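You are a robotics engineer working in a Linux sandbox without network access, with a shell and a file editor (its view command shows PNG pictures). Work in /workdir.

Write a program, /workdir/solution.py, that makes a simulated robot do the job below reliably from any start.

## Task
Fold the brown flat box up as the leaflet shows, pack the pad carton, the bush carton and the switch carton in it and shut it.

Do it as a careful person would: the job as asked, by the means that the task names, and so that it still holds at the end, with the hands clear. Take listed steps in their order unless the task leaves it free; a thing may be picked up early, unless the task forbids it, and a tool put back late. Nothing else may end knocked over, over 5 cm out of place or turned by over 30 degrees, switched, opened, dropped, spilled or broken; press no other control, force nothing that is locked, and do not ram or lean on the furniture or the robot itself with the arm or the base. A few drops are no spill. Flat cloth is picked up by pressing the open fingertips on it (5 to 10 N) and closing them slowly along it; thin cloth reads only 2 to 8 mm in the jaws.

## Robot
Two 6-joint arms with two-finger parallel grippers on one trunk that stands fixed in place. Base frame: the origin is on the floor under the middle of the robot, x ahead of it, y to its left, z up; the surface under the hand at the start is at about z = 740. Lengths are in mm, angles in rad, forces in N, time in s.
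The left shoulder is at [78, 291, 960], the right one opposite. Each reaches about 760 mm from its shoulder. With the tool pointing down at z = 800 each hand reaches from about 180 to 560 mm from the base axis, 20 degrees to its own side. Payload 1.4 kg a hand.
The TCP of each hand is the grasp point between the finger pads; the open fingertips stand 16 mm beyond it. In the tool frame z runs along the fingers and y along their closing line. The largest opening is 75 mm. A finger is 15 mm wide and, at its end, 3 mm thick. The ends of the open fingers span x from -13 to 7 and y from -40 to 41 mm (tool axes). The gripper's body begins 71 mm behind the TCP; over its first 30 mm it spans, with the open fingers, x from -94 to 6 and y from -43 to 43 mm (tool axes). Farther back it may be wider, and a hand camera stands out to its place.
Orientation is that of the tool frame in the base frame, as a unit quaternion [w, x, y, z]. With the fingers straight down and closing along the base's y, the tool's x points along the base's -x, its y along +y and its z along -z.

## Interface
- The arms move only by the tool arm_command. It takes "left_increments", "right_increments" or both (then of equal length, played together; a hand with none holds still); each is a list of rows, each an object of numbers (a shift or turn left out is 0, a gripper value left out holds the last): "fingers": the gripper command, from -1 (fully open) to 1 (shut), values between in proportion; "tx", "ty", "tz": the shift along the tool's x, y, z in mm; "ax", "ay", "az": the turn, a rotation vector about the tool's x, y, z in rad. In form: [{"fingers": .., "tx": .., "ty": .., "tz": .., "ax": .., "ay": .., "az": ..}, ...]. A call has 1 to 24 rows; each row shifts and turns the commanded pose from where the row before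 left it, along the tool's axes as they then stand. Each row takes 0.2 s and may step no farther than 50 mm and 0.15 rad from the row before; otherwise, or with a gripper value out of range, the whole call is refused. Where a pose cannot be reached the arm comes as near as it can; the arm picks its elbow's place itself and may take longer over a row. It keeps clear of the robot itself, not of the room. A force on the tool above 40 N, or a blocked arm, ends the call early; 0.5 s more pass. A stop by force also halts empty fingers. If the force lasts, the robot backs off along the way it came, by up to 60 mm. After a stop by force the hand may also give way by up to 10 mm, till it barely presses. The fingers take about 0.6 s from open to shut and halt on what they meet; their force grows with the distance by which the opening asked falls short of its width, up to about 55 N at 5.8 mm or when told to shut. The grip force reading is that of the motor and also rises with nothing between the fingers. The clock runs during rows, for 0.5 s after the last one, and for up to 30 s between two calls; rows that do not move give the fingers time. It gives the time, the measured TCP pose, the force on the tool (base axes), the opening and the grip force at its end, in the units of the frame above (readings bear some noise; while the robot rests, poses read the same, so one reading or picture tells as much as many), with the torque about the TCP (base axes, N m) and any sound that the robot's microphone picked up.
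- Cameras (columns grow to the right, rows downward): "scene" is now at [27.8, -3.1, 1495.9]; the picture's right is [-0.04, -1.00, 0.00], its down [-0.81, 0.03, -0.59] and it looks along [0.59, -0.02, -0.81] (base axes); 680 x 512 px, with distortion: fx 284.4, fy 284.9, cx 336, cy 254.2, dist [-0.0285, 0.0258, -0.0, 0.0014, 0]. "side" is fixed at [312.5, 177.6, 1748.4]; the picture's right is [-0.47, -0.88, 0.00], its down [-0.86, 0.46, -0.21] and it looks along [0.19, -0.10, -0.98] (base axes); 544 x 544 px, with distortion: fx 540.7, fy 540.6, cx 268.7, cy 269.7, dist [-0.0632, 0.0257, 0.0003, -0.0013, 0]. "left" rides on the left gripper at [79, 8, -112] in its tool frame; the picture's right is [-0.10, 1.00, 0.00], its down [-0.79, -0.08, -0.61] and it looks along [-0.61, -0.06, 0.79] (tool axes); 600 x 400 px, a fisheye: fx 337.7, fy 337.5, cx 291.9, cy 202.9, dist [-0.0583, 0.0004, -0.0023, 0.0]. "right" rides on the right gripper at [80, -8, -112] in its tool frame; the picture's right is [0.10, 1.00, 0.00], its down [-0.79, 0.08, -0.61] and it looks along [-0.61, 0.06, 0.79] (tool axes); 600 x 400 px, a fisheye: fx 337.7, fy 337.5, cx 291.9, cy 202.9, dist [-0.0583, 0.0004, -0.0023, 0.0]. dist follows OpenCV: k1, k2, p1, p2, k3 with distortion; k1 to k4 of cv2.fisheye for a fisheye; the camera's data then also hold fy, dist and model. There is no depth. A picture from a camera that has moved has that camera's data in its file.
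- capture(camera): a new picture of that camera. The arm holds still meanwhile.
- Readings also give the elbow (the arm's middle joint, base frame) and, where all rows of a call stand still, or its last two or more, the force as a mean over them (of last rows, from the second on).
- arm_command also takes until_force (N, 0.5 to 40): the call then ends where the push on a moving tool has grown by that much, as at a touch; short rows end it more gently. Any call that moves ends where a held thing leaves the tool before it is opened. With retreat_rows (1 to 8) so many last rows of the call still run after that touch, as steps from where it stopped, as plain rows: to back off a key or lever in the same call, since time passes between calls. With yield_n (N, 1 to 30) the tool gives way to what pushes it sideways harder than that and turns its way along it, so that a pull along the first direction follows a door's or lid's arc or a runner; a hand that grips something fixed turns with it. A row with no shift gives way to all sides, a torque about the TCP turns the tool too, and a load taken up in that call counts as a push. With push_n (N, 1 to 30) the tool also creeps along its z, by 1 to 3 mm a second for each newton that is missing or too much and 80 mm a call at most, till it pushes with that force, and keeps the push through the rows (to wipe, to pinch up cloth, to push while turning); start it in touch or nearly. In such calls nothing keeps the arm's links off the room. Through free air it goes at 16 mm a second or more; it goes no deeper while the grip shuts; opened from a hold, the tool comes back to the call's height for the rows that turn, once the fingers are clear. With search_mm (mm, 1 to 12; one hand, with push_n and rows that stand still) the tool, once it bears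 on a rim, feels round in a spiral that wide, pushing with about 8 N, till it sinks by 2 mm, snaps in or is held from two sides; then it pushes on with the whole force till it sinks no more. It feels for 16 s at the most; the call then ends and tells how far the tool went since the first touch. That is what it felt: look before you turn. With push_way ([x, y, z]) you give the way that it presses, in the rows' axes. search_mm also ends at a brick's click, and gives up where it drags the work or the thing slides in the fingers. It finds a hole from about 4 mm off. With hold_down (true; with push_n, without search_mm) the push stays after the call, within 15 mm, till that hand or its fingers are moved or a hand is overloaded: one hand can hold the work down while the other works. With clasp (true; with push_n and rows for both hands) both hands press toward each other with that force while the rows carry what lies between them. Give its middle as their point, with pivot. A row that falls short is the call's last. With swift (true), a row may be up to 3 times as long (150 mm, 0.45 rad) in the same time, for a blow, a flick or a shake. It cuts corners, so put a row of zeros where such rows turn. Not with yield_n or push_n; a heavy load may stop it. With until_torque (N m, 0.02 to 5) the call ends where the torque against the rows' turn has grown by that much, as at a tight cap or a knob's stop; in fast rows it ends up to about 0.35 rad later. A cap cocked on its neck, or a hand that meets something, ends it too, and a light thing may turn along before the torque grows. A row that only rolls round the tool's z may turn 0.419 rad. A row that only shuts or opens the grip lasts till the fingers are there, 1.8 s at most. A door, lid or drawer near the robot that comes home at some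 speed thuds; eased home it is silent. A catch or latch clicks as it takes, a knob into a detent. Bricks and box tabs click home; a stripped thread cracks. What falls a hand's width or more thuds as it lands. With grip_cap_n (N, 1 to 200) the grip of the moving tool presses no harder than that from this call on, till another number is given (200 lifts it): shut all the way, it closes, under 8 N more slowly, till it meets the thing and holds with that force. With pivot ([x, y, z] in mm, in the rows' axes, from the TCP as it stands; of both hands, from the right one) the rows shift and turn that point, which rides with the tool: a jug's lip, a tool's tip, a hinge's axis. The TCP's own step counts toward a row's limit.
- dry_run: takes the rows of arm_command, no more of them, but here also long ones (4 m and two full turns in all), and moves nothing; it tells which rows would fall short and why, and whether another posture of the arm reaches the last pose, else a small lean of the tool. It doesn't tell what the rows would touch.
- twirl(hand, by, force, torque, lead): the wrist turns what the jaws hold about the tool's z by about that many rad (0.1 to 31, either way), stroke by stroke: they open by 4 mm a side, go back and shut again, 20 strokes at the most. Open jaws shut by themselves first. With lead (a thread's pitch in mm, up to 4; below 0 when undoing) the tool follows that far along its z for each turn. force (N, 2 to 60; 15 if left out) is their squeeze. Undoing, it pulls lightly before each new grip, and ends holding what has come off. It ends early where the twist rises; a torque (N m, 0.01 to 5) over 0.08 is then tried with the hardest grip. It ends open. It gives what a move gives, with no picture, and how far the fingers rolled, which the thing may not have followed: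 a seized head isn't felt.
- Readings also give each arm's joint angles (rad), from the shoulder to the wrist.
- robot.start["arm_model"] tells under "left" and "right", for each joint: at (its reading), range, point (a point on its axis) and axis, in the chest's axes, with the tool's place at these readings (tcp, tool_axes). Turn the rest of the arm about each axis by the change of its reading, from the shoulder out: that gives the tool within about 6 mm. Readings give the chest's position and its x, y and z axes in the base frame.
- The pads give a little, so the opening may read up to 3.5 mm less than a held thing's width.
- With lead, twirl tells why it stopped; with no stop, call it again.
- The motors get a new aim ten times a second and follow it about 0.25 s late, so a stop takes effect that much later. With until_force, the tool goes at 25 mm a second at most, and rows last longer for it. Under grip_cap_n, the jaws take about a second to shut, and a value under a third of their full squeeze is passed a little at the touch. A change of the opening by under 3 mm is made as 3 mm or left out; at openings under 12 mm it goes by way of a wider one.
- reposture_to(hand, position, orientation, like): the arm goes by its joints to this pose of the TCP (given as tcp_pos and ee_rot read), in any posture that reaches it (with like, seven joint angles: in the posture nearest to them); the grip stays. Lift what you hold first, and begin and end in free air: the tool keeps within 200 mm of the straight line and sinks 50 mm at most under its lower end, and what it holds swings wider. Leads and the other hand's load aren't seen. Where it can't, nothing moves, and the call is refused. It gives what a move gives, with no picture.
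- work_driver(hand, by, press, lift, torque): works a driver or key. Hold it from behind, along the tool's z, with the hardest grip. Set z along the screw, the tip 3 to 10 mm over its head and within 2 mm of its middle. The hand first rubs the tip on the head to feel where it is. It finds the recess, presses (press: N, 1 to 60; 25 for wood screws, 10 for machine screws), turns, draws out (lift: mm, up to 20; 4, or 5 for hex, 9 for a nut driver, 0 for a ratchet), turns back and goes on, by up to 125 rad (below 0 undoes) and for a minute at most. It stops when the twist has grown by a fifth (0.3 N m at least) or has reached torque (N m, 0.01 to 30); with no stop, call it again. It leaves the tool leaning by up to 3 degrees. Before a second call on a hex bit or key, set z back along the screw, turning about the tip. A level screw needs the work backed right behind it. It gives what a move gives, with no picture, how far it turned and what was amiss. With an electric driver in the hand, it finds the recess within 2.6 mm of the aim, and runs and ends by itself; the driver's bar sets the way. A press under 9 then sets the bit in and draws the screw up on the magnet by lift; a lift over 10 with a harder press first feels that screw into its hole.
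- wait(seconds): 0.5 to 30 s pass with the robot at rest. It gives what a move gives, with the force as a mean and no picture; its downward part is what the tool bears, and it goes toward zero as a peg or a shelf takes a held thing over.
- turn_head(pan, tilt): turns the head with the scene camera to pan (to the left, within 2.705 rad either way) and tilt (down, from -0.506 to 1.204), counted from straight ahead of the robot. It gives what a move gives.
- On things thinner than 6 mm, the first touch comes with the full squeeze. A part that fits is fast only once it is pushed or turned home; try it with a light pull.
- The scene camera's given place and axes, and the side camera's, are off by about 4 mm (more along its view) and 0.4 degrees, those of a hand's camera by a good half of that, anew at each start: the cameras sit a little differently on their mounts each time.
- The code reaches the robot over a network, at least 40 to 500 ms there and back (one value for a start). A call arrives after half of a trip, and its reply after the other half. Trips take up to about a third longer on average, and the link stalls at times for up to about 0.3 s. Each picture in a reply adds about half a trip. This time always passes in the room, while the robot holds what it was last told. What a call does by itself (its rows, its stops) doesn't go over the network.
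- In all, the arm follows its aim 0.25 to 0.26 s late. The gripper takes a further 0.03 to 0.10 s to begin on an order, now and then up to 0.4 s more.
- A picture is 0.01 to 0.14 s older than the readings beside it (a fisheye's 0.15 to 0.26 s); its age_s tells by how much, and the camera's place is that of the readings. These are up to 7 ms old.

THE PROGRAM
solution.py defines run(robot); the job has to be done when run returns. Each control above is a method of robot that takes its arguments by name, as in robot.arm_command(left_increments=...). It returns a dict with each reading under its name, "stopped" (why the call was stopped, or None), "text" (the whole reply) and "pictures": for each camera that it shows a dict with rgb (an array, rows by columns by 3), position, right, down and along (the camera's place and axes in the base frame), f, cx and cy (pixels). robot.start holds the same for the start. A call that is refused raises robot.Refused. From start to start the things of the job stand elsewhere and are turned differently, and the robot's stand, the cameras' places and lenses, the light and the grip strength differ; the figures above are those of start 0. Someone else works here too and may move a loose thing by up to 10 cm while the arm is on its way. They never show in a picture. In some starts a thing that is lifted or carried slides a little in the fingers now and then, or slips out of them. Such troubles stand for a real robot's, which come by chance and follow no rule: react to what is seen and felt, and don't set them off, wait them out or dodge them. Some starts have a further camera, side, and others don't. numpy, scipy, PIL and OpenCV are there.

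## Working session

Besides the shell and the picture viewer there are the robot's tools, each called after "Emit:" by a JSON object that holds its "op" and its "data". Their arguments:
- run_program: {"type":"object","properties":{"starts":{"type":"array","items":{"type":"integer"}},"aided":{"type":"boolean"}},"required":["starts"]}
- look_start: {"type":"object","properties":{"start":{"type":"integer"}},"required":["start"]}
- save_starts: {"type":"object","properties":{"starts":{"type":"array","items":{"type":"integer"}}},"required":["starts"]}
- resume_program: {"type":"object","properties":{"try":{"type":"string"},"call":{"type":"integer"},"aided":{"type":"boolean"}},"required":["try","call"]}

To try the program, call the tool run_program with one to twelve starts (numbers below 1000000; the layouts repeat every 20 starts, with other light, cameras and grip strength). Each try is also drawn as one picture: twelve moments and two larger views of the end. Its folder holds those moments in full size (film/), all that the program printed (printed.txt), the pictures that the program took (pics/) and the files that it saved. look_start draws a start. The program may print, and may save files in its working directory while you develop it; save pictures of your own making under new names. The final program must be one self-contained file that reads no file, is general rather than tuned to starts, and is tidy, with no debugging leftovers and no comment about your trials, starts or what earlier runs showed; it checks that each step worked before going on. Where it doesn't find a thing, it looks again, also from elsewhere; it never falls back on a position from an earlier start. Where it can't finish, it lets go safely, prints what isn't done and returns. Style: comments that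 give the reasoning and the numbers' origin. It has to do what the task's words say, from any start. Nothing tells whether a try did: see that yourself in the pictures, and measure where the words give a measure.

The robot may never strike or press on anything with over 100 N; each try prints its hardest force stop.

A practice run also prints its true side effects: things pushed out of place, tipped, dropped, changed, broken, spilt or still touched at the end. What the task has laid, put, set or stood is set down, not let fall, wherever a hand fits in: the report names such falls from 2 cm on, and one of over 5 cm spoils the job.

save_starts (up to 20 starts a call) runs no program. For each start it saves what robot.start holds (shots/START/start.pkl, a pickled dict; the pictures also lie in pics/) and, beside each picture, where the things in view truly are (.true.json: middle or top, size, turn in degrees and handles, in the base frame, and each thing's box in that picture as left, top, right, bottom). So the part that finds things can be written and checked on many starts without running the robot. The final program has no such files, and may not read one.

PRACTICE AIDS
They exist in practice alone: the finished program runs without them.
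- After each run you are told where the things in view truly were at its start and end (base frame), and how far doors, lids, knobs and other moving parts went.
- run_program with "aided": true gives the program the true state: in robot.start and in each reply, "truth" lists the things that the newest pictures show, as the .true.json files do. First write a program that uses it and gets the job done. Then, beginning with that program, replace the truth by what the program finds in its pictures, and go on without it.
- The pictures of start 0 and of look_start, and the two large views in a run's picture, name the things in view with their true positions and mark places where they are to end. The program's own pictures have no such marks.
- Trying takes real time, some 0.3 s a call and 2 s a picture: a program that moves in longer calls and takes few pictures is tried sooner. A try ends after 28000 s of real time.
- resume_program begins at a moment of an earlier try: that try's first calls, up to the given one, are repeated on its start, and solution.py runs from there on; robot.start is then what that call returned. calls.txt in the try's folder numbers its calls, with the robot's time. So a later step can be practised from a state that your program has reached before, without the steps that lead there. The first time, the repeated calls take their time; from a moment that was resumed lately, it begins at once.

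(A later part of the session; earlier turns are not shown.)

```bash
cd /workdir && cat dev/h.py dev/s1.py dev/s2.py
```

```text
# dev harness: logging, truth, checkpoints
import glob, pickle, json, sys, time, os
for _f in sorted(glob.glob('/workdir/src/*.py')): exec(compile(open(_f).read(),_f,'exec'))
np.set_printoptions(suppress=True,precision=1,linewidth=200)
_log=open('log.txt','w')
def LOG(*a): print(*a,file=_log,flush=True)
SHORT={'front wall':'front','wall top':'top','inner wall':'inner','back wall':'back','lid':'lid','lid flap':'flap','right side':('side',1),'left side':('side',-1),'right lid wing':('wing',1),'left lid wing':('wing',-1),
 'right back ear':('ear',1,1),'right front ear':('ear',1,-1),'left back ear':('ear',-1,1),'left front ear':('ear',-1,-1)}
def nm(k): return k if isinstance(k,str) else k[0][0]+''.join('+-'[s<0] for s in k[1:])
class Spy:
    def __init__(s,r): s.r=r; s.start=r.start; s.Refused=r.Refused; s.n=0; s.last=r.start; s.T={}; s.told={}; s.note(r.start)
    def note(s,rep):
        s.last=rep
        for t in rep.get('truth',[]): s.T[t['name']]=t
        s.fresh={t['name'] for t in rep.get('truth',[])}
    def __getattr__(s,k):
        f=getattr(s.r,k)
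        def g(**kw):
            s.n+=1; rep=f(**kw)
            if k!='dry_run':
                s.note(rep)
                for l in rep['text'].split('\n'):
                    if any(w in l for w in('sound','short','stopped','reach','click','hear','thud')): LOG('   !',s.n,l[:70 if 'held thing' in l else 200])
            return rep
        return g
    def angles(s): return {k:s.T['brown flat box '+n].get('now',0) for n,k in SHORT.items() if 'brown flat box '+n in s.fresh}
    def box(s):
        t=s.T.get('brown flat box'); return None if t is None else vec(*t['centre'][:2],t['yaw'])
    def say(s):
        t=s.T.get('brown flat box',{}); b='box %s %s t%s '%([int(v) for v in t['centre']],t['yaw'],t['tilt']) if t else ''; b,s.lb=(b if b!=vars(s).get('lb') else ''),b
        return ('#%d '%s.n)+b+' '.join('%s=%.0f'%(nm(k),v) for k,v in s.angles().items() if abs(v-s.told.get(k,0))>1.5 and not s.told.update({k:v}))
def plain(o): return {k:v for k,v in vars(o).items() if not isinstance(v,(Belief,Arm,Spy,Cell)) and k not in('arms','robot','step') and not callable(v)}
def checkpoint(c,name):
    d=dict(n=c.robot.n,cell=plain(c),refs={k:v.name for k,v in vars(c).items() if isinstance(v,Arm)},belief=plain(c.belief),left=plain(c.left),right=plain(c.right))
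    pickle.dump(d,open(name+'.pkl','wb')); LOG('CHECKPOINT',name,'call',c.robot.n,'t',c.robot.last.get('t'))
def restore(robot,path,cls=None):
    d=pickle.load(open('/workdir/runs/'+path+'.pkl','rb')); c=object.__new__(cls or Cell); vars(c).update(d['cell']); c.robot=robot; robot.n=d['n']
    c.belief=Belief(); vars(c.belief).update(d['belief'])
    for h in('left','right'):
        a=object.__new__(Arm); vars(a).update(d[h]); a.belief=c.belief; setattr(c,h,a)
    c.arms=(c.left,c.right)
    for k,v in d['refs'].items(): setattr(c,k,getattr(c,v))
    return c
def overlay(pic,shape):
    im=pic.rgb.copy()
    for u in silhouette(shape,pic)[2]:
        if np.abs(u).max()<2000: cv2.circle(im,(int(round(u[0])),int(round(u[1]))),1,(255,0,0),-1)
    return im
def save(name,im): cv2.imwrite(name+'.png',im[...,::-1])
def guarded(fn,c):
    import traceback
    try: fn(c)
    except (Exception,SystemExit): LOG(traceback.format_exc()[-400:])
DOWN=hand_axes(-UP,vec(-1,0,0))
def W(c,x,y,z=0):
    sh=c.belief.shape(); return sh.origin+sh.axes@vec(x,y,z)
def hold(c,a,at,axes,force=16):
    c.go(a,Step(at-axes[:,2]*110,axes,opening=0,speed=230),Step(at+UP*12,axes))
    c.go(a,Step(at,axes,speed=30),Step(at,axes,force=-UP*force,speed=60))
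    return at,axes
def side_try(c,a,hold_at,sx,y,lean,pitch,cam,H,D,opening=50,stepwise=False,angles=(10,20,30,40)):
    h=c.other(a); sh=c.belief.shape(); out=sh.axes[:,0]*sx; hinge=W(c,101.5*sx,y,1.5); R=50.9
    along=-UP*np.cos(lean*DEG)-out*np.sin(lean*DEG); axes=hand_axes(along,vec(0,cam,0)-out*(out@vec(0,cam,0)))@rot(vec(0,pitch*DEG,0))
    pt=vec(-4*np.sign(pitch),np.sign(axes[:,1]@out)*opening/2,15)
    P=lambda r,t:hinge+r*(out*np.cos(t*DEG)+UP*np.sin(t*DEG))
    e=P(R,0)-UP*1.5
    c.go(a,Step(e+out*10+UP*90,axes,pt,opening,speed=230),Step(e+out*10+UP*12,axes,pt))
    c.look(a)
    def both(*sts):
        c.move({a:sts,h:[Step(*hold_at,force=-UP*16-.4*(s.force*vec(1,1,0)),speed=200) for s in sts]})
        LOG('  tip',(a.where(pt)-hinge)@np.array([out,np.cross(UP,out),UP]).T,'want',(sts[-1].at-hinge)@np.array([out,np.cross(UP,out),UP]).T,'F',a.felt@np.array([out,np.cross(UP,out),UP]).T,c.robot.say())
    both(Step(e+out*8,axes,pt,force=-UP*3,speed=30))
    both(Step(e,axes,pt,force=-UP*D-out*(H+D*.5),speed=20))
    sts=[]
    for t in angles:
        T=.33*DEG*min(t,.365*t+10.8)/.051; radial=out*np.cos(t*DEG)+UP*np.sin(t*DEG); tang=-out*np.sin(t*DEG)+UP*np.cos(t*DEG)
        sts.append(Step(P(R,t)-UP*1.5,axes,pt,force=-radial*H*(1-t/100)+tang*T,speed=200))
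    if stepwise:
        for s in sts: both(s)
    else: both(*sts)
    return axes,pt,P,out,both
def press_axes(a,at,roll=0):
    r=np.linalg.norm((at-a.foot)[:2]); return easy_axes(a,at,np.clip((r-430)/4.3,0,30),roll)
def drag(c,goal,spots,force=9):
    start=c.belief.mean[:3].copy(); change=goal-start; change[2]=wrap(change[2])
    def at(a,s): p=start+change*s; return vec(p[0],p[1],TABLE+CARD)+rot(UP*p[2])@vec(*spots[a],0)
    st=lambda a,s,h=0,**k:Step(at(a,s)+UP*h,press_axes(a,at(a,s),30),**k)
    c.move({a:[st(a,0,120,opening=0,speed=230),st(a,0,12)] for a in spots})
    n=int(max(np.linalg.norm(at(a,1)-at(a,0)) for a in spots)/12)+1
    P={}
    for a in spots:
        P[a]=[st(a,0,speed=30),st(a,0,force=-UP*force,speed=60)]
        for i in range(1,n+1): P[a].append(st(a,i/n,force=force*(.72*unit(at(a,i/n)-at(a,(i-1)/n))-UP),speed=70))
        P[a]+=[st(a,1,force=-UP*force),st(a,1,0,speed=60),st(a,1,15,speed=60),st(a,1,130)]
    c.move(P); c.belief.mean[:3]=start+change; c.belief.shaken(10,3)
def park(c,*arms): c.move({a:[Step(vec(300,420*a.side,950),DOWN,speed=230)] for a in arms or c.arms})
class Fold:
    # a crease seen from its end: place(r, angle), with the stiffness of the crease
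    def __init__(s,c,x,y,out,k):
        s.c,s.xy,s.o,s.k=c,(x,y),vec(*out,0),k; s.refresh()
    def refresh(s):
        s.hinge=W(s.c,*s.xy,1.5); s.out=s.c.belief.shape().axes@s.o; s.M=np.array([s.out,np.cross(UP,s.out),UP]).T
    def rad(s,t): return s.out*np.cos(t*DEG)+UP*np.sin(t*DEG)
    def tan(s,t): return s.rad(t+90)
    def at(s,r,t): return s.hinge+r*s.rad(t)-1.5*s.tan(t)
    def T(s,t): return s.k*DEG*min(t,.365*t+10.8)*1000
    def axes(s,lean,cam,pitch=0):
        return hand_axes(-UP*np.cos(lean*DEG)-s.out*np.sin(lean*DEG),cam-s.out*(s.out@cam))@rot(vec(0,pitch*DEG,0))
    def pad(s,axes,opening,x=0): return vec(x,np.sign(axes[:,1]@s.out)*opening/2,15)
    def say(s,a,pt,*w): LOG('  ',*w,(a.where(pt)-s.hinge)@s.M,'F',a.felt@s.M,s.c.robot.say())
def approach(c,a,f,axes,pt,op,R,D,H,gap=6):
    e=f.at(R,0); c.go(a,Step(e+f.out*gap+UP*70,axes,pt,op,speed=230),Step(e+f.out*gap+UP*12,axes,pt))
    c.belief.shaken(3,1); c.look(a); f.refresh(); e=f.at(R,0)
    c.go(a,Step(e+f.out*gap-UP,axes,pt,force=-UP*4,speed=25)); dz=(a.where(pt)-e)[2]; f.hinge=f.hinge+UP*dz; e=f.at(R,0); f.say(a,pt,'touch dz %.1f'%dz)
    c.go(a,Step(e+f.out*gap,axes,pt,force=-UP*D-f.out*2,speed=25),Step(e,axes,pt,force=-UP*D-f.out*(H+D*.4),speed=20)); f.say(a,pt,'in')
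def unhold(c,a,ha): c.go(a,Step(*ha,speed=60),Step(ha[0]+UP*15,ha[1],speed=60),Step(ha[0]-ha[1][:,2]*110,ha[1]))
def eased(a,at,axes,pt=TIP,margin=.15):
    # tilt the hand away from its foot until the pose is well in reach
    away=unit((at-a.foot)*(1,1,0))
    for t in range(0,60,4):
        ax=rot(np.cross(away,UP)*t*DEG)@axes; e=a.error(a.goal_joints)
        if a.solve(at-ax@pt-e[:3],rot(-e[3:])@ax)[1]>margin: return ax
    return axes
def hold(c,a,at,axes,force=16):
    up=at-axes[:,2]*90
    c.go(a,Step(up,eased(a,up,axes),opening=0,speed=230),Step(at+UP*12,axes))
    c.go(a,Step(at,axes,speed=30),Step(at,axes,force=-UP*force,speed=60))
    return at,axes
def unhold(c,a,ha):
    up=ha[0]-ha[1][:,2]*90; c.go(a,Step(*ha,speed=60),Step(ha[0]+UP*15,ha[1],speed=60),Step(up,eased(a,up,ha[1])))
def lowest_corner(axes,op):
    P=np.array([(x,s*(op/2+t),16) for x in(-5,7) for t in(0,2.5) for s in(1,-1)]); return P[(P@axes[2]).argmin()]
def touch(c,a,at,axes,pt,op):
    c.go(a,Step(at+UP*4,axes,pt,speed=40),Step(at-UP*2,axes,pt,force=-UP*2,speed=20))
    low=lowest_corner(axes,op); z=a.where(low)[2]-TABLE; lag=(a.where(pt)-at)[2]+2
    J=a.errors(a.joints); J=(J[:3]-skew(a.pose()[1]@low)@J[3:])[2:]
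    if 'Off' not in globals(): c.belief.measure(ARMS[a.name],J,J@c.belief.mean[ARMS[a.name]]-z-.05*a.felt[2],.4)
    LOG('   touch z %.1f lag %.1f F %s -> %.1f'%(z,lag,a.felt,a.where(low)[2]-TABLE))
def approach(c,a,f,axes,pt,op,R,D,H,gap=6):
    dz=((pt-lowest_corner(axes,op))@axes[2])*UP
    e=f.at(R,0); c.go(a,Step(e+f.out*gap+UP*70,axes,pt,op,speed=230),Step(e+f.out*gap+UP*12,axes,pt))
    c.belief.shaken(3,1); c.look(a); f.refresh(); e=f.at(R,0)+dz
    touch(c,a,e+f.out*gap,axes,pt,op)
    c.go(a,Step(e+f.out*gap+UP*4,axes,pt,speed=30),Step(e+f.out*3,axes,pt,force=-UP*D,speed=20),Step(e,axes,pt,force=-UP*D-f.out*(H+D*.8),speed=20)); f.say(a,pt,'in')
def hover(c,a,at,axes):
    up=at-axes[:,2]*90; c.go(a,Step(up,eased(a,up,axes),opening=0,speed=230),Step(at+UP*8,axes))
def press(c,a,at,axes,force): c.go(a,Step(at,axes,speed=30),Step(at,axes,force=-UP*force,speed=60)); return at,axes
def meet(c,a,f,axes,pt,op,R,gap=6,nudge=3):
    dz=((pt-lowest_corner(axes,op))@axes[2])*UP
    e=f.at(R,0); c.go(a,Step(e+f.out*gap+UP*70,axes,pt,op,speed=230),Step(e+f.out*gap+UP*12,axes,pt))
    c.belief.shaken(3,1); c.look(a); f.refresh(); e=f.at(R,0)+dz
    touch(c,a,e+f.out*gap,axes,pt,op)
    c.go(a,Step(e+f.out*gap+UP*4,axes,pt,speed=30),Step(e+f.out*gap+UP*1,axes,pt,speed=20),Step(e-f.out*nudge+UP*.7,axes,pt,speed=25)); f.say(a,pt,'nudged')
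    c.go(a,Step(e-f.out*nudge,axes,pt,force=-UP*2,speed=25)); f.say(a,pt,'down')
    shift=(a.where(pt)-e)*(1,1,0); c.belief.mean[:2]+=(f.out*(shift@f.out))[:2]; f.hinge=f.hinge+shift+dz
def drag(c,goal,spots,force=9):
    start=c.belief.mean[:3].copy(); change=goal-start; change[2]=wrap(change[2])
    def at(a,s): p=start+change*s; return vec(p[0],p[1],TABLE+CARD)+rot(UP*p[2])@vec(*spots[a],0)
    st=lambda a,s,h=0,o=ZERO,**k:Step(at(a,s)+UP*h+o,press_axes(a,at(a,s),30),**k)
    c.move({a:[st(a,0,100,opening=0,speed=230),st(a,0,12),st(a,0,speed=30),st(a,0,force=-UP*force,speed=60)] for a in spots})
    off={a:(a.where()-at(a,0))*(1,1,0) for a in spots}
    n=int(max(np.linalg.norm(at(a,1)-at(a,0)) for a in spots)/12)+1
    pull={a:.35*force*unit(at(a,1)-at(a,1-1/n)+1e-6) for a in spots}
    c.move({a:[st(a,i/n,o=off[a],force=.35*force*unit(at(a,i/n)-at(a,(i-1)/n)+1e-6)-UP*force,speed=70) for i in range(1,n+1)] for a in spots})
    for k in range(4):
        err={a:(at(a,1)+off[a]-a.where())*(1,1,0) for a in spots}; LOG('   drag',*err.values())
        if max(map(np.linalg.norm,err.values()))<4: break
        for a in spots: pull[a]=pull[a]+err[a]/8
        c.move({a:[st(a,1,o=off[a],force=pull[a]-UP*force,speed=20)] for a in spots})
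    o={a:off[a]-err[a] for a in spots}
    c.move({a:[st(a,1,o=o[a],force=-UP*force),st(a,1,o=o[a],speed=60),st(a,1,15,o=o[a],speed=60),st(a,1,130)] for a in spots}); c.belief.mean[:3]=start+change; c.belief.shaken(10,3)
if 'Off' not in globals(): exec(open('/workdir/dev/h.py').read())
exec(open('/workdir/dev/s1.py').read())
ON='Off' not in globals()
def sync(c,*ks):
    for k in ks:
        if k in c.robot.angles(): c.belief.expect(k,c.robot.angles()[k],2)
def bel(c): return 'belief %s '%np.r_[c.belief.mean[:2],c.belief.mean[2]/DEG]+' '.join('%s=%.0f'%(nm(k),c.belief.angle(k)) for k in CREASES if abs(c.belief.angle(k))>2)
def stance(a,yaw,pitch):
    return hand_axes(-UP,rot(UP*yaw*DEG)@vec(1,0,0))@rot(vec(0,pitch*DEG,0))
def hover(c,a,at,axes,op=0,pt=TIP):
    up=at-axes[:,2]*90; c.go(a,Step(up,eased(a,up,axes,pt),pt,opening=op,speed=230),Step(at+UP*8,axes,pt))
def press(c,a,at,axes,force,pt=TIP): c.go(a,Step(at,axes,pt,speed=30),Step(at,axes,pt,force=-UP*force,speed=60)); return at,axes
def low_pt(axes,op,side):
    x=7 if axes[2,0]<0 else -5
    return vec(x,side*op/2,16)
def sweep(c,a,f,axes,pt,ts,where,force,extra=0.,tol=3,log=True):
    # follows an arc; what the tip lags is made up by more force along the arc
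    for t in ts:
        for k in range(4):
            c.go(a,Step(where(t),axes,pt,force=force(t)+extra*f.tan(t),speed=120))
            err=where(t)-a.where(pt); lag=err@f.tan(t)
            if log: LOG('   t',t,'x %.1f lag %.1f rad %.1f side %.1f'%(extra,lag,-err@f.rad(t),err@f.M[:,1]),c.robot.say())
            extra+=.8*lag/a.give(f.tan(t),pt)
            if lag<(tol if t==ts[-1] else 2.5*tol): break
    return extra
def stand(c,R,x,y,yaw,pitch,op=50):
    at=W(c,x,y,3); hx=stance(R,yaw,pitch); hp=low_pt(hx,0,0); hover(c,R,at,hx,op,hp); return at,hx,hp
def bear(c,R,h,force=17,side=ZERO):
    c.go(R,Step(*h,speed=30),Step(*h,force=-UP*force+side,speed=60))
def leave(c,R,h):
    at,hx,hp=h; up=at-hx[:,2]*90; c.go(R,Step(*h,speed=60),Step(at+UP*15,hx,hp,speed=60),Step(up,eased(R,up,hx,hp),hp))
def overfold(c,L,f,axes,pt,top,r=30):
    x=sweep(c,L,f,axes,pt,[t for t in (85,105,122,135) if t<top-6]+[top],lambda t:f.at(r,t),lambda t:f.T(t)/r*f.tan(t)-f.rad(t),-.5,tol=2)
    rest=.635*(top-17)
    c.go(L,*[Step(f.at(r+1,t),axes,pt,force=f.T(top)/r*f.tan(t)*max(0,t-rest-5)/(top-rest),speed=100) for t in np.linspace(top-15,rest-15,5)])
def ear(c,a,sx,sy,top=157,pitch=-30,quiet=True,lean=12,log=True):
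    key=('ear',sx,sy); sh=c.belief.shape(); u=sh.axes[:,1]*sy; w=-sh.axes[:,0]*sx
    w,v=w*np.cos(lean*DEG)+UP*np.sin(lean*DEG),UP*np.cos(lean*DEG)-w*np.sin(lean*DEG); h=W(c,101.5*sx,68*sy,1.5)+v*41
    axes=hand_axes(-v,u)@rot(vec(0,pitch*DEG,0)); s=np.sign(axes[:,1]@w)
    def S(A,B,op,F=(0,0),z=0,**k): return Step(h+A*u+B*w+UP*z,axes,vec(-22,s*op/2,-6),op,force=F[0]*u+F[1]*w,**k)
    def go(n,*sts):
        c.go(a,*sts)
        if log and (n=='pinch' or not quiet): d=a.where(sts[-1].point)-h; LOG('  ',n,vec(d@u,d@w,d@v),'op %.1f'%a.opening,'F',vec(a.felt@u,a.felt@w,a.felt@v),c.robot.say())
    o,R=sh.frames[key]; b0=min((o+R@vec(x*sx,y*sy,-1.5)-h)@w for x,y in((150,110),(110,127)))-14
    top_=S(45,b0,6,z=55,speed=230); top_.axes=eased(a,top_.at,axes,top_.point)
    go('down',top_,S(45,b0,6,z=2,speed=100))
    go('in',S(44,10,6,(0,.8),speed=80),S(33,30,30,(-.8,.8),speed=80),S(18,42,54,(-1.2,.5),speed=100))
    go('round',S(0,46,56,(-1.3,0),speed=100),S(-30,43,54,(-1.4,-.5),speed=100),S(-56,42,47,(-.7,0),speed=100))
    op=3+59*np.sin(top*DEG)
    go('pinch',S(-56,op-2,op,speed=40),S(-56,op-2,op))
    top_=S(-52,67,75,z=55,speed=230); top_.axes=eased(a,top_.at,axes,top_.point)
    go('back',S(-56,47,50,speed=40),S(-52,67,75,speed=40),S(-52,67,75),S(-52,67,75,z=20,speed=100),top_)
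def flick(c,L,f,axes,op,r,H,ts,holder,rest,log=True):
    pt=low_pt(axes,op,np.sign(axes[:,1]@f.out))
    if abs(axes[2,0])<.05: pt[0]=1
    dz=((pt-lowest_corner(axes,op))@axes[2])*UP; e=f.at(r,0)+f.out*6; up=e+UP*70
    c.go(L,Step(up,eased(L,up,axes,pt),pt,op,speed=230),Step(e+UP*12,axes,pt)); c.belief.shaken(3,1); c.look(L); f.refresh(); e=f.at(r,0)+dz
    touch(c,L,e+f.out*5,axes,pt,op); holder()
    c.go(L,Step(e,axes,pt,force=-f.out*min(H+1,5)-UP*3,speed=20),Step(e-UP*2,axes,pt,force=-f.out*min(H,4)-UP*5,speed=20),Step(e,axes,pt,force=-f.out*H-UP*2,speed=20)); f.say(L,pt,'H')
    top=ts[-1]; sweep(c,L,f,axes,pt,ts,lambda t:f.at(r,t),lambda t:-f.rad(t)*H+f.tan(t)*f.T(t)/r,1.,log=log)
    c.go(L,*[Step(f.at(r,t),axes,pt,force=-f.rad(t)*h+f.tan(t)*f.T(top)/r*(t-rest)/(top-rest),speed=200) for t,h in (((top+rest)/2,H*.7),(rest,H*.3))],Step(f.at(r+8,rest),axes,pt,speed=60)); f.say(L,pt,'down')
    return pt
def roll(c,L,f,cam,log=True):
    def S(u,z,lean,op,Fu=0,Fz=0,speed=100):
        axes=f.axes(lean,cam); return Step(f.hinge+u*f.out+z*UP,axes,vec(0,-np.sign(axes[:,1]@f.out)*op/2,15),op,Fu*f.out+Fz*UP,speed)
    def go(*sts,**k):
        c.go(L,*sts,**k); e=L.where(sts[-1].point)-sts[-1].at
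        if log: LOG('  ',((sts[-1].at-f.hinge)@f.M)[::2],'err',e@f.M,'op %.1f'%L.opening,'F',L.felt@f.M,c.robot.say())
    go(S(100,65,10,40),S(125,50,36,4,speed=150),S(122,6.5,36,4))
    go(S(94,7,36,4,speed=60),S(64,18,36,4,-1,1.5))
    go(S(38,29,36,4,-2,2.5))
    go(S(20,40,36,4,-3,1.5),S(2,43,36,4,-3.7,0))
    go(S(0,58,36,4,-3,0),S(-14,68,36,20,-2,-.5))
    go(S(-32,66,30,42,-1.5,-2.5))
    go(S(-37,55,24,44,0,-4))
    go(S(-35,40,14,39,0,-4.5))
    go(S(-25,27,6,28,0,-3))
    go(S(-15,22,0,17,0,-2))
    go(S(-8.8,21,0,10,0,-1))
    st=S(-8.8,21,0,10,0,-1); st.opening=0; go(st,st,st,grip_cap_n=25)
    st=S(-18.6,21,0,30); go(st,st)
    go(S(-18.6,90,0,30))
def comply(a,pt):
    _,axes,_,J=a.chain(a.joints); J=J[:3]-skew(axes@pt)@J[3:]; return (J/STIFFNESS)@J.T/1000
class Track:
    def __init__(s,c,a,f,log=True): s.c,s.a,s.f,s.log=c,a,f,log; s.x=ZERO
    def __call__(s,*sts,tol=5,n=2,**k):
        c,a,f=s.c,s.a,s.f
        for i in range(n):
            c.go(a,*[Step(t.at,t.axes,t.point,t.opening,(ZERO if t.force is None else t.force)+s.x,t.speed) for t in sts],**k); sts=sts[-1:]; t=sts[0]
            err=t.at-a.where(t.point)
            if s.log: LOG('  ',((t.at-f.hinge)@f.M)[::2].round(),'lag',err@f.M,'x',(s.x@f.M)[::2],'op %.1f'%a.opening,'F',(a.felt@f.M)[::2].round(),c.robot.say())
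            s.x=s.x+.7*np.linalg.solve(comply(a,t.point)+np.eye(3),err)
            if np.linalg.norm(err)<tol: break
def roll(c,L,f,cam,t0,log=True):
    def S(u,z,lean,op,Fu=0,Fz=0,speed=100):
        axes=f.axes(lean,cam); return Step(f.hinge+u*f.out+z*UP,axes,vec(0,-np.sign(axes[:,1]@f.out)*op/2,15),op,Fu*f.out+Fz*UP,speed)
    def E(t,d,F,gap=0):
        # the edge on the back of the shut fingers, d above their end
        return S(106*np.cos(t*DEG)-d*np.sin(20*DEG)+8+gap,106*np.sin(t*DEG)-d*np.cos(20*DEG),20,4,-F*np.sin(t*DEG),F*np.cos(t*DEG))
    c.go(L,S(112,80,10,40),E(t0+20,22,0,30),E(t0,22,0,10))
    go=Track(c,L,f,log)
    go(E(t0,22,0),E(35,22,.8),E(50,22,1.3))
    go(E(65,22,1.5),E(80,22,1.6),S(0,84,20,4,-2))
    go(S(-10,84,20,44,-4,-1))
    go(S(-20,75,20,44,-3,-2.5))
    go(S(-24,63,20,40,-1,-5)); go.x=ZERO
    go(S(-23,52,20,34,0,-8),tol=3,n=3); go.x=ZERO
    go(S(-20,61,20,32,0,-3),tol=3); go.x=ZERO
    go(S(-22,52,20,33,0,-7),tol=3)
    go(S(-27,44,16,34,0,-7))
    go(S(-27,34,10,32,0,-5))
    go.x=ZERO
    go(S(-22,26,4,25,0,-4),n=1); go.x=ZERO
    go(S(-15,21,0,17,0,-3),n=1); go.x=ZERO
    st=S(-8.8,18,0,10,0,-1); st.opening=0; go(st,st,st,grip_cap_n=200,n=1); go.x=ZERO
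    st=S(-18.6,21,0,30); go(st,st,n=1); go.x=ZERO
    go(S(-18.6,90,0,30),n=1)
def raise_side(c,L,f,axes,pt,t0,top):
    d=min(12,f.at(51,t0)[2]-TABLE-1.5)
    where=lambda t:f.at(51,t)+axes[:,2]*np.interp(t,(25,70),(d,14))
    def force(t):
        eps=25-max(0,t-30)*.4
        return max(f.T(t),80)/51/np.sin((t+eps)*DEG)*f.rad(180-eps)
    c.go(L,Step(where(t0)+f.out*7,axes,pt,speed=40),Step(where(t0),axes,pt,force=force(t0),speed=40)); f.say(L,pt,'on')
    sweep(c,L,f,axes,pt,(30,45,60),where,force,.5,log=False)
    f.k=.17; overfold(c,L,f,axes,pt,top); c.go(L,Step(f.at(35,70)+f.out*5+UP*50,axes,pt))
def side(c,sx,top=154):
    L,R=c.arms; key=('side',sx)
    h=stand(c,R,-40*sx,47,110 if sx<0 else 95,16)
    f=Fold(c,101.5*sx,-28,(sx,0),.24); axes=f.axes(6,vec(0,1,0),-30)
    pt=flick(c,L,f,axes,50,50.9,6,(8,18,28,36),lambda:bear(c,R,h,17,f.out*1.5),11,log=False)
    if ON and c.robot.angles()[key]<6: raise SystemExit
    raise_side(c,L,f,axes,pt,11,top); leave(c,R,h)
    c.belief.expect(key,85,12); c.belief.shaken(6,1.5)
    for sy in(1,-1): c.belief.expect(('ear',sx,sy),-8,8)
    LOG(c.look(L)[1],c.look(R)[1],bel(c),c.robot.say())
def roll2(c,L,f,cam,log=True):
    def S(u,z,lean,op,Fu=0,Fz=0,speed=100):
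        axes=f.axes(lean,cam); return Step(f.hinge+u*f.out+z*UP,axes,vec(0,-np.sign(axes[:,1]@f.out)*op/2,15),op,Fu*f.out+Fz*UP,speed)
    c.go(L,S(45,130,10,54,speed=230),S(30,85,20,54))
    go=Track(c,L,f,log)
    go(S(10,70,20,54),S(-8,64,20,54,-.7,-1),S(-23,55,20,52,0,-2))
    go(S(-33,47,18,42,0,-3))
    go(S(-31,35,12,34,0,-3))
    go(S(-23,25,5,25,0,-2.5)); go.x=ZERO
    go(S(-15,21,0,17,0,-2),n=1); go.x=ZERO
    st=S(-8.8,20,0,10,0,-1); st.opening=0; go(st,st,st,n=1,grip_cap_n=200); go.x=ZERO
    st=S(-18.6,21,0,30); go(st,st,n=1); go.x=ZERO
    go(S(-18.6,90,0,30),n=1)
def polar(f,p):
    u,_,z=(p-f.hinge)@f.M; r=np.hypot(u,z); return r,(np.arctan2(z,u)+np.arcsin(1.5/r))/DEG%360
def overfold(c,L,f,axes,pt,top,r=33,hold=0,log=True,start=85):
    x=ZERO; t=start
    for k in range(14):
        T=100+10*max(0,t-136); F=f.tan(t)*(T/r+x[1])+f.rad(t)*x[0]+f.M[:,1]*x[2]
        c.go(L,Step(f.at(r,t),axes,pt,force=F,speed=100))
        B=np.array([f.rad(t),f.tan(t),f.M[:,1]]); err=B@(f.at(r,t)-L.where(pt)); rr,tt=polar(f,L.where(pt))
        if log: LOG('   t %.0f is %.0f r %.0f'%(t,tt,rr),'x',x,'err',err,c.robot.say())
        x=x+.7*np.linalg.solve(B@comply(L,pt)@B.T+np.eye(3),err)*(.7,1 if t<136 else 2,.5)
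        if tt>top-1.5: break
        t=min(top+1,tt+(20 if tt<120 else 8))
    if hold: c.pause(hold); LOG('   held',c.robot.say())
    rest=.635*(top-17)
    c.go(L,*[Step(f.at(r+1,t),axes,pt,force=100/r*f.tan(t)*max(0,t-rest-5)/(top-rest),speed=100) for t in np.linspace(top-15,rest-15,5)])
def servo(c,L,f,axes,pt,t,at,force,x,gain=(.7,.7,.5),log=True):
    B=np.array([f.rad(t),f.tan(t),f.M[:,1]])
    c.go(L,Step(at,axes,pt,force=force+x@B,speed=120)); err=B@(at-L.where(pt)); rr,tt=polar(f,L.where(pt))
    if log: LOG('   t %.0f is %.0f r %.0f'%(t,(tt+90)%360-90,rr),'x',x,'err',err,'F',(B@L.felt).round(),c.robot.say())
    return x+gain*err/np.diag(B@comply(L,pt)@B.T),err,(tt+90)%360-90
def flick(c,L,f,axes,op,r,H,ts,holder,rest,log=True):
    pt=low_pt(axes,op,np.sign(axes[:,1]@f.out))
    if abs(axes[2,0])<.05: pt[0]=1
    dz=((pt-lowest_corner(axes,op))@axes[2])*UP; e=f.at(r,0)+f.out*6; up=e+UP*70
    c.go(L,Step(up,eased(L,up,axes,pt),pt,op,speed=230),Step(e+UP*12,axes,pt)); c.belief.shaken(3,1); c.look(L); f.refresh(); e=f.at(r,0)+dz
    touch(c,L,e+f.out*5,axes,pt,op); holder()
    c.go(L,Step(e,axes,pt,force=-f.out*min(H+1,5)-UP*3,speed=20),Step(e-UP*2,axes,pt,force=-f.out*min(H,4)-UP*5,speed=20),Step(e,axes,pt,force=-f.out*H-UP*2,speed=20)); f.say(L,pt,'H')
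    top=ts[-1]; x=vec(0,1,0)
    for t in ts:
        for k in range(3):
            x,err,tt=servo(c,L,f,axes,pt,t,f.at(r,t),-f.rad(t)*H+f.tan(t)*f.T(min(t,17 if r<60 else 26))/r,x,(0,.8,.4),log)
            if err[1]<(3 if t==top else 7): break
    c.go(L,*[Step(f.at(r,t),axes,pt,force=-f.rad(t)*h+f.tan(t)*f.T(top)/r*(t-rest)/(top-rest),speed=200) for t,h in (((top+rest)/2,H*.7),(rest,H*.3))],Step(f.at(r+8,rest),axes,pt,speed=60)); f.say(L,pt,'down')
    return pt
def overfold(c,L,f,axes,pt,top,hold=12,log=True):
    x=ZERO; t=80
    for k in range(12):
        r=np.interp(t,(100,135),(31,39)); T=95+11*max(0,t-136)
        x,err,tt=servo(c,L,f,axes,pt,t,f.at(r,t),f.tan(t)*T/r,x,(.5,.7 if t<136 else 1.5,.3),log); x[1]=min(x[1],3.5)
        if tt>top-1: break
        t=min(top+1,tt+(20 if tt<120 else 8))
    c.pause(hold); LOG('   held',c.robot.say())
    rest=.635*(top-17)
    c.go(L,*[Step(f.at(36,t),axes,pt,force=100/r*f.tan(t)*max(0,t-rest-5)/(top-rest),speed=100) for t in np.linspace(top-15,rest-15,5)])
def side(c,sx,top=148):
    L,R=c.arms; key=('side',sx)
    h=stand(c,R,-40*sx,47,110 if sx<0 else 95,16)
    f=Fold(c,101.5*sx,15 if sx>0 else -25,(sx,0),.33); axes=f.axes(6,vec(0,1,0),-30)
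    pt=flick(c,L,f,axes,50,50.9,9 if sx>0 else 7,(10,23,38),lambda:bear(c,R,h,17,f.out*2.5),12,log=sx>0)
    if ON and c.robot.angles()[key]<6: raise SystemExit
    f=Fold(c,101.5*sx,-28,(sx,0),.24); c.go(L,Step(f.at(60,12),axes,pt))
    raise_side(c,L,f,axes,pt,11,top); leave(c,R,h)
    c.belief.expect(key,87,5); c.belief.shaken(6,1.5)
    for sy in(1,-1): c.belief.expect(('ear',sx,sy),-10,10)
    LOG(c.look(L)[1],c.look(R)[1],bel(c),c.robot.say())
def raise_side(c,L,f,axes,pt,t0,top,log=True):
    d=min(12,f.at(51,t0)[2]-TABLE-1.5)
    where=lambda t:f.at(51,t)+axes[:,2]*np.interp(t,(25,70),(d,14))
    def force(t):
        eps=25-max(0,t-30)*.4
        return 90/np.interp(t,(65,80),(51,45))/np.sin((t+eps)*DEG)*f.rad(180-eps)
    c.go(L,Step(where(t0)+f.out*7,axes,pt,speed=40),Step(where(t0),axes,pt,force=force(t0),speed=40))
    x=vec(0,.5,0)
    for t in(30,48,66,84): x,err,tt=servo(c,L,f,axes,pt,t,where(t),force(t),x,(0,.6,0),log)
    r=np.clip(polar(f,L.where(pt))[0],30,38)
    for t in(102,120,137): x,err,tt=servo(c,L,f,axes,pt,t,f.at(r,t),f.tan(t)*95/r,x*(0,1,0),(0,.6,0),log)
    for T in range(220,660,70):
        t=max(t+.7,tt+1); x,err,tt=servo(c,L,f,axes,pt,t,f.at(r,t),f.tan(tt+12)*T/r,ZERO,log=log)
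        if tt>top: break
    c.pause(12); LOG('   held',polar(f,L.where(pt)),c.robot.say())
    c.go(L,Step(f.at(r,t),axes,pt,force=f.tan(t)*100/r),*[Step(f.at(r,t),axes,pt,force=100/r*f.tan(t)*max(0,t-90)/60,speed=100) for t in np.linspace(135,72,5)],Step(f.at(35,70)+f.out*5+UP*50,axes,pt))
```

```bash
cd /workdir && for f in x5 x13 x14 x15 x16 x17 x18; do echo "--- $f"; cat dev/$f.py; done; cat dev/o.py dev/chk.sh dev/last.sh solution.py
```

```text
--- x5
exec(open('/workdir/dev/h.py').read()); exec(open('/workdir/dev/s1.py').read())
def row(a,p,q):
    (p0,R0),(p1,R1)=p,q; return dict(zip(("tx","ty","tz","ax","ay","az"),np.r_[R0.T@(p1-p0),rotvec(R0.T@R1)].tolist()))
def run(robot):
    robot=Spy(robot); c=Cell(robot); b=c.belief; L,R=c.arms
    c.move({a:[Step(vec(300,420*a.side,950),DOWN,opening=75,speed=230)] for a in c.arms})
    pic=c.picture('scene'); place,score=find_blank(pic); b.mean[:3]=place; b.observe(pic,HEAD,np.kron(np.eye(2),pic.axes),pic.position)
    for a in c.arms:
        for (x,y,z),tilt,roll in (((260,130,880),0,0),((330,170,830),15,80),((400,40,820),20,-30),((300,-60,830),20,-90),((430,110,800),0,90),((300,60,790),10,30),((380,200,800),-10,0)):
            at=vec(x,y*a.side,z)+vec(0,b.mean[1],0)*.5
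            c.go(a,Step(at,easy_axes(a,at,tilt,roll),speed=230)); before=a.where(); pic,fit=c.look(a)
            LOG(a.name,'corr',a.where()-before,fit,b.mean[ARMS[a.name]][6:9])
        park(c,a)
    for k in range(2):
        drag(c,vec(400,30,np.pi),{L:(0,-95),R:(0,150)}); c.look(L); c.look(R); LOG(robot.say(),b.mean[:2],b.mean[2]/DEG)
    park(c); checkpoint(c,'placed')
    rng=np.random.default_rng(0); D=[]
    while len(D)<110:
        p=vec(rng.uniform(270,450),rng.uniform(-120,0),rng.uniform(730,800)); Rr=easy_axes(R,p,rng.uniform(0,25),rng.uniform(-100,100))
        d=rot(UP*rng.uniform(-1.6,1.6))@vec(0,1,0); q=p+d*300+UP*rng.uniform(-30,50); Rl=easy_axes(L,p+d*150,rng.uniform(-5,25),rng.uniform(-100,100))@rot(vec(rng.uniform(-.3,.3),0,0))
        P=[q-d*12*i for i in range(22)]
        if R.solve(p,Rr)[1]<.1 or min(L.solve(P[i],Rl)[1] for i in(0,10,21))<.1 or min(q[0],P[-1][0])<255: continue
        lr=[{},row(L,L.command,(P[0],Rl))]+[row(L,(P[i],Rl),(P[i+1],Rl)) for i in range(21)]; rr=[row(R,R.command,(p,Rr))]+[{}]*22
        try: D.append((p,Rr,P,Rl,robot.dry_run(left_increments=lr,right_increments=rr)['text']))
        except robot.Refused as e: LOG(e); break
    pickle.dump(D,open('dry.pkl','wb')); LOG(D[0][-1][:600])
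--- x13
exec(open('/workdir/dev/s2.py').read())
def body(c):
    L,R=c.arms
    for sx in(1,-1):
        key=('side',sx); h=stand(c,R,-38*sx,47,110 if sx<0 else 95,16)
        f=Fold(c,101.5*sx,-28,(sx,0),.24); axes=f.axes(6,vec(0,1,0),-30); pt=low_pt(axes,50,np.sign(axes[:,1]@f.out))
        t0=c.belief.angle(key); e=f.at(51,t0)+f.out*7; c.go(L,Step(e+UP*30,axes,pt,50),Step(e-UP*15,axes,pt,speed=60)); bear(c,R,h,17,f.out*1.5)
        overfold(c,L,f,axes,pt,155,hold=8,log=sx<0)
        c.go(L,Step(f.at(35,70)+f.out*5+UP*50,axes,pt)); leave(c,R,h); LOG(c.robot.say())
        if ON: park(c); c.look(); sync(c,*CREASES)
    drag(c,vec(376,30,np.pi),{L:(0,-155),R:(0,275)}); c.look(L); c.look(R)
    if ON: checkpoint(c,'sides')
    for a,sy in((L,-1),(R,1)):
        o=c.other(a); h=stand(c,o,0,-128*sy,180+80*sy,12,70); bear(c,o,h,15)
        for sx in(1,-1):
            ear(c,a,sx,sy,log=False); c.belief.expect(('ear',sx,sy),85,3); c.look(a); sync(c,('ear',sx,sy)); LOG(c.robot.say())
        leave(c,o,h); park(c,a)
    if ON: park(c); c.look(); checkpoint(c,'ears')
    cam=vec(-1,0,0); at=W(c,0,30,3); hx=easy_axes(R,at,22,-62); h=at,hx,TIP; hover(c,R,at,hx)
    f=Fold(c,0,-71.5,(0,-1),.3)
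    flick(c,L,f,f.axes(6,cam),40,105.5,4,(8,22,34,45,55),lambda:bear(c,R,h,16),20,log=False); f.refresh()
    if ON: checkpoint(c,'ff')
    roll(c,L,f,cam,18); leave(c,R,h)
    for k in('front','top','inner'): c.belief.expect(k,90,2)
    if ON: park(c); c.look(); checkpoint(c,'front'); LOG(c.robot.say())
FROM='043_start13/sides'
def run(robot):
    c=restore(Spy(robot),FROM); guarded(body,c)
--- x14
exec(open('/workdir/dev/s2.py').read())
def body(c):
    L,R=c.arms; drag(c,vec(376,30,np.pi),{L:(0,-155),R:(0,275)}); c.look(L); c.look(R)
    for a,sy in((L,-1),(R,1)):
        o=c.other(a); h=stand(c,o,0,-128*sy,180+80*sy,12,70); bear(c,o,h,15)
        for sx in(1,-1):
            ear(c,a,sx,sy); c.belief.expect(('ear',sx,sy),85,3); c.look(a); sync(c,('ear',sx,sy)); LOG(c.robot.say())
        leave(c,o,h); park(c,a)
    if ON: park(c); c.look(); checkpoint(c,'ears')
FROM='043_start13/sides'
def run(robot):
    c=restore(Spy(robot),FROM); c.belief.expect(('ear',-1,1),-10,2); c.belief.expect(('ear',-1,-1),-10,2); guarded(body,c)
--- x15
exec(open('/workdir/dev/s2.py').read())
def body(c):
    L,R=c.arms; cam=vec(-1,0,0)
    at=W(c,0,30,3); hx=easy_axes(R,at,22,-62); h=at,hx,TIP; hover(c,R,at,hx)
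    f=Fold(c,0,-71.5,(0,-1),.3)
    flick(c,L,f,f.axes(6,cam),40,105.5,4,(6,14,24,32,40,48,55),lambda:bear(c,R,h,16),20); f.refresh()
    if ON: checkpoint(c,'ff'); LOG(c.robot.say())
FROM='046_start13/ears'
def run(robot):
    c=restore(Spy(robot),FROM); guarded(body,c)
--- x16
exec(open('/workdir/dev/s2.py').read())
def body(c):
    L,R=c.arms; cam=vec(-1,0,0)
    at=W(c,0,30,3); hx=easy_axes(R,at,22,-62); h=at,hx,TIP
    f=Fold(c,0,-71.5,(0,-1),.3)
    R.step=Step(*h,force=-UP*16)
    roll(c,L,f,cam,18); leave(c,R,h)
    for k in('front','top','inner'): c.belief.expect(k,90,2)
    if ON: park(c); c.look(); checkpoint(c,'front'); LOG(c.robot.say())
FROM='050_start13/ff'
def run(robot):
    c=restore(Spy(robot),FROM); guarded(body,c)
--- x17
exec(open('/workdir/dev/s2.py').read())
def body(c):
    L,R=c.arms
    side(c,-1); drag(c,vec(385,30,np.pi),{L:(0,-155),R:(0,275)}); c.look(L); c.look(R); side(c,1)
    if ON: park(c); c.look(); checkpoint(c,'sides')
FROM='035_start13/far'
def run(robot):
    c=restore(Spy(robot),FROM); guarded(body,c)
--- x18
exec(open('/workdir/dev/s2.py').read())
def body(c):
    L,R=c.arms; cam=vec(-1,0,0)
    at=W(c,0,30,3); hx=easy_axes(R,at,22,-62); h=at,hx,TIP; hover(c,R,at,hx); bear(c,R,h,12)
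    f=Fold(c,0,-71.5,(0,-1),.3)
    roll2(c,L,f,cam); leave(c,R,h)
    for k in('front','top','inner'): c.belief.expect(k,90,2)
    if ON: park(c); c.look(); checkpoint(c,'front'); LOG(c.robot.say())
FROM='054_start13/front'
def run(robot):
    c=restore(Spy(robot),FROM); guarded(body,c)
# offline: runs skills with an ideal robot and reports clearances
import os; os.makedirs('/tmp/o',exist_ok=True); os.chdir('/tmp/o')
exec(open('/workdir/dev/h.py').read())
V=vec; rv=rot; D2R=DEG
exec(open('/workdir/dev/geo.py').read())
from PIL import Image
import builtins
def LOG(*a): builtins.print(*a)
class KK:
    def __init__(s,a): s.a=a
    def chain(s,q):
        p,R,pts,J=s.a.chain(q); return p,R,pts,J[3:].T
def parts(a,q,op): p,R=a.chain(q)[:2]; return hand_parts(p,R,op,KK(a),q)
HULLS={n:Hull([(x,y,z) for x,y in PANELS[n][3] for z in(-1.5,1.5)],nm(n)) for n in NAMES}
def boxp(sh): return [(HULLS[n],t,R) for n,(t,R) in sh.frames.items()]
class FakeRobot:
    n=0; last={}
    def say(s): return ''
    def angles(s): return {}
class Off:
    verbose=True; frames=[]; leaf=560
    def move(s,paths,**o):
        worst={}
        def note(k,g):
            if k not in worst or g[0]<worst[k][0]: worst[k]=g
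        for steps in zip(*paths.values()):
            for a,st in zip(paths,steps):
                try: a.plan(st)
                except Trouble as e: LOG('   UNREACHABLE',e); raise
                if st.opening is not None: a.opening=st.opening
                a.joints=a.goal_joints+FLEX*a.lead; a.reading=a.chain(a.joints)[:2]
                q=a.commanded_joints; note('lim',(round(min((q-a.limits[:,0]).min(),(a.limits[:,1]-q).min()),2),a.name[0]))
                note('lead',(-round(np.linalg.norm(a.command[0]-a.reading[0])),a.name[0]))
            P={a:parts(a,a.goal_joints,a.opening) for a in s.arms}; Q={a:parts(a,a.commanded_joints,a.opening) for a in s.arms}
            note('hands',gap(P[s.left],P[s.right],60)); note('cmd',(round(bgap(rballs(s.left,s.left.commanded_joints),rballs(s.right,s.right.commanded_joints))),))
            for a in paths:
                note('plate',min(gap(Q[a],PLATE),gap(P[a],PLATE))); z=lowest([h for h in P[a] if h[0].name[:3]!='tip']); note('table',(round(z[0]-740),z[1]))
                note('box',gap([h for h in P[a] if h[0].name[:3]!='tip'],boxp(s.belief.shape()),30))
                note('xmax',(-round(max(((h.v@R.T+p)@vec(1,0,-.25)).max()+185 for h,p,R in P[a])),))
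        Off.frames.append([(P[s.left],(90,90,200)),(P[s.right],(90,170,90)),(boxp(s.belief.shape()),(200,160,110)),(PLATE,(80,80,80))])
        if s.verbose: LOG('  ',len(Off.frames)-1,sys._getframe(1).f_code.co_name if sys._getframe(1).f_code.co_name!='go' else sys._getframe(2).f_code.co_name,' '.join(k+':'+','.join(str(x) for x in v if x!='') for k,v in worst.items() if not (k in('hands','cmd') and v[0]>=60 or k=='plate' and v[0]>=40 or k=='box' and v[0]>=30 or k=='table' and v[0]>20 or k=='lim' and v[0]>.3 or k=='lead' and v[0]>-40 or k=='xmax' and v[0]>-520)))
    def look(s,arm=None,**k): return None,(100,100)
    def pause(s,*a,**k): pass
def offline(box,cls=None,mirror=False):
    cls=cls or Cell; r=FakeRobot(); r.start=pickle.load(open('/workdir/shots/13/start.pkl','rb'))
    c=type('O',(Off,cls),{})(r); c.belief.mean[:3]=box[0],box[1],box[2]*DEG
    for a in c.arms:
        a.joints=a.solve(vec(300,420*a.side,935),hand_axes(-UP,vec(-1,0,0)))[0]; a.reading=a.chain(a.joints)[:2]; a.restart()
    return c
def show(ids,eyes=((0,0,1),(0.01,1,.1)),at=(370,30,790),scale=.9):
    ims=[[render(Off.frames[i],vec(*at)+1000*vec(*e),vec(*at),(440,400),scale) for i in ids] for e in eyes]
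    Image.fromarray(np.vstack([np.hstack(r) for r in ims])).save('/workdir/pics/m.png')
def balls(a,q,op):
    p,R,pts,J=a.chain(q); ax=J[3:].T
    B=[(x,y,-68,27) for x in(-75,-45,-14) for y in(-22,22)]+[(x,s*(op/2+10),z,r) for s in(1,-1) for x,z,r in((-3,-5,10),(-12,-28,18),(-8,-55,17),(-45,-50,17),(-82,-60,16))]+[(-44,0,z,34) for z in(-105,-140,-170)]+[(81,y,-116,26) for y in(-8,8)]+[(35,0,-107,14)]
    B=np.array(B,float); w=pts[4]-ax[4]*((pts[4]-pts[3])@ax[4])
    A=[(*w,36),(*(w+unit(pts[4]-w)*35),36)]+[(*(pts[3]+(pts[2]-pts[3])*k),42) for k in(0,.2,.4,.6,.8,1)]
    return np.vstack([np.c_[B[:,:3]@R.T+p,B[:,3]],A])
def rballs(a,q):
    p,R,pts,J=a.chain(q); B=np.array([(-45,0,-190,53),(-42,0,-140,42),(-42,0,-86,38),(-25,0,-45,38),(0,0,-10,30),(86,0,-112,14)],float)
    return np.vstack([np.c_[B[:,:3]@R.T+p,B[:,3]],[(*pts[4],52),(*pts[3],66)]+[(*(pts[3]+(pts[2]-pts[3])*k),45) for k in(.25,.5,.75)]])
def bgap(A,B): return (np.linalg.norm(A[:,None,:3]-B[None,:,:3],axis=2)-A[:,None,3]-B[None,:,3]).min()
def pgap(A): return (np.linalg.norm(np.maximum(np.c_[A[:,0]-162,np.maximum(A[:,2]-862,805-A[:,2])],0),axis=1)-A[:,3]).min()
def record(c,a,fn):
    # runs fn, gives the worker's true and commanded balls
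    out=[]; plan=a.plan
    def spy(st):
        r=plan(st); op=a.opening if st.opening is None else st.opening; out.append((balls(a,a.goal_joints,op),rballs(a,a.commanded_joints))); return r
    a.plan=spy; v=Off.verbose; Off.verbose=False
    try: fn()
    finally: del a.plan; Off.verbose=v
    return np.vstack([o[0] for o in out]),np.vstack([o[1] for o in out])
def best_hold(c,h,rec,spots,force=16,tilts=(0,5,10,15,20),rolls=range(-110,111,15),n=4):
    res=[]
    for x,y in spots:
        at=W(c,x,y,3); best=[]
        for t in tilts:
            for r in rolls:
                ax=easy_axes(h,at,t,r); q,m=h.solve(at-ax@TIP,ax)
                if m<.1: continue
                F=-UP*force; ql=q+h.chain(q)[3].T@(np.r_[F,np.cross(ax@TIP,F)]/1000)/STIFFNESS
                if min((ql-h.limits[:,0]).min(),(h.limits[:,1]-ql).min())<.05: continue
                A,B=balls(h,q,0),balls(h,ql,0); g=(bgap(A,rec[0]),bgap(rballs(h,ql),rec[1]),pgap(B))
                best.append((round(min(g)),t,r,[round(v) for v in g]))
        if best: res.append(((x,y),sorted(best)[::-1][:2]))
    for r in res: LOG(r)
def offline_from(path,cls=None):
    cls=cls or Cell; c=restore(FakeRobot(),path,type('O',(Off,cls),{}))
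    for a in c.arms: a.joints=a.goal_joints
    return c
LINK,SPH=pickle.load(open('/workdir/dev/spheres.pkl','rb'))
def rballs(a,q):
    p,Rr,pts,J=a.chain(q); ax=J[3:].T
    F=[(o,hand_axes(z,x)) for o,z,x in((pts[1],ax[1],pts[2]-pts[1]),(pts[3],ax[3],pts[2]-pts[3]),(pts[3],ax[3],ax[4]),(pts[4],ax[4],ax[5]))]+[(p,Rr)]
    return np.array([(*(F[k][0]+F[k][1]@s[:3]),s[3]) for k,s in zip(LINK,SPH)])
def stance(a,yaw,pitch):
    return hand_axes(-UP,rot(UP*yaw*DEG)@vec(1,0,0))@rot(vec(0,pitch*DEG,0))
def best_stance(c,h,rec,spots,force=16,pitches=(-25,-15,0,15,25),yaws=range(0,360,15),op=70):
    for x,y in spots:
        at=W(c,x,y,3); best=[]
        for t in pitches:
            for r in yaws:
                ax=stance(h,r,t); q,m=h.solve(at-ax@TIP,ax)
                if m<.1: continue
                F=-UP*force; ql=q+h.chain(q)[3].T@(np.r_[F,np.cross(ax@TIP,F)]/1000)/STIFFNESS
                if min((ql-h.limits[:,0]).min(),(h.limits[:,1]-ql).min())<.05: continue
                A,B=balls(h,q,op),balls(h,ql,op); g=(bgap(A,rec[0]),bgap(rballs(h,ql),rec[1]),pgap(B))
                best.append((round(min(g)),r,t,[round(v) for v in g]))
        if best: LOG((x,y),sorted(best)[::-1][:3])
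# usage: chk.sh xN [extra python] -- offline check from the checkpoint FROM named in dev/xN.py; prints only tight spots
python3 -c "
exec(open('/workdir/dev/o.py').read()); exec(open('/workdir/dev/$1.py').read())
Off.picture=lambda *a:0; FakeRobot.box=lambda s:0
c=offline_from(FROM); body(c); $2" 2>&1 | grep -E "(plate|cmd|hands|table|box):(-|[0-9]([., ]|$)|1[0-2]([., ]|$))|lim:(-|0.0)|UNRE|^T|Error|File|xmax:-5[5-9]|xmax:-6|^>" | cut -c1-130 | head -${N:-14}
echo "exec(open('/workdir/dev/$1.py').read())" > /workdir/solution.py
d=$(ls -d /workdir/runs/* | tail -1); echo $d; cut -c1-${W:-170} $d/log.txt
exec(open('/workdir/dev/x17.py').read())
```

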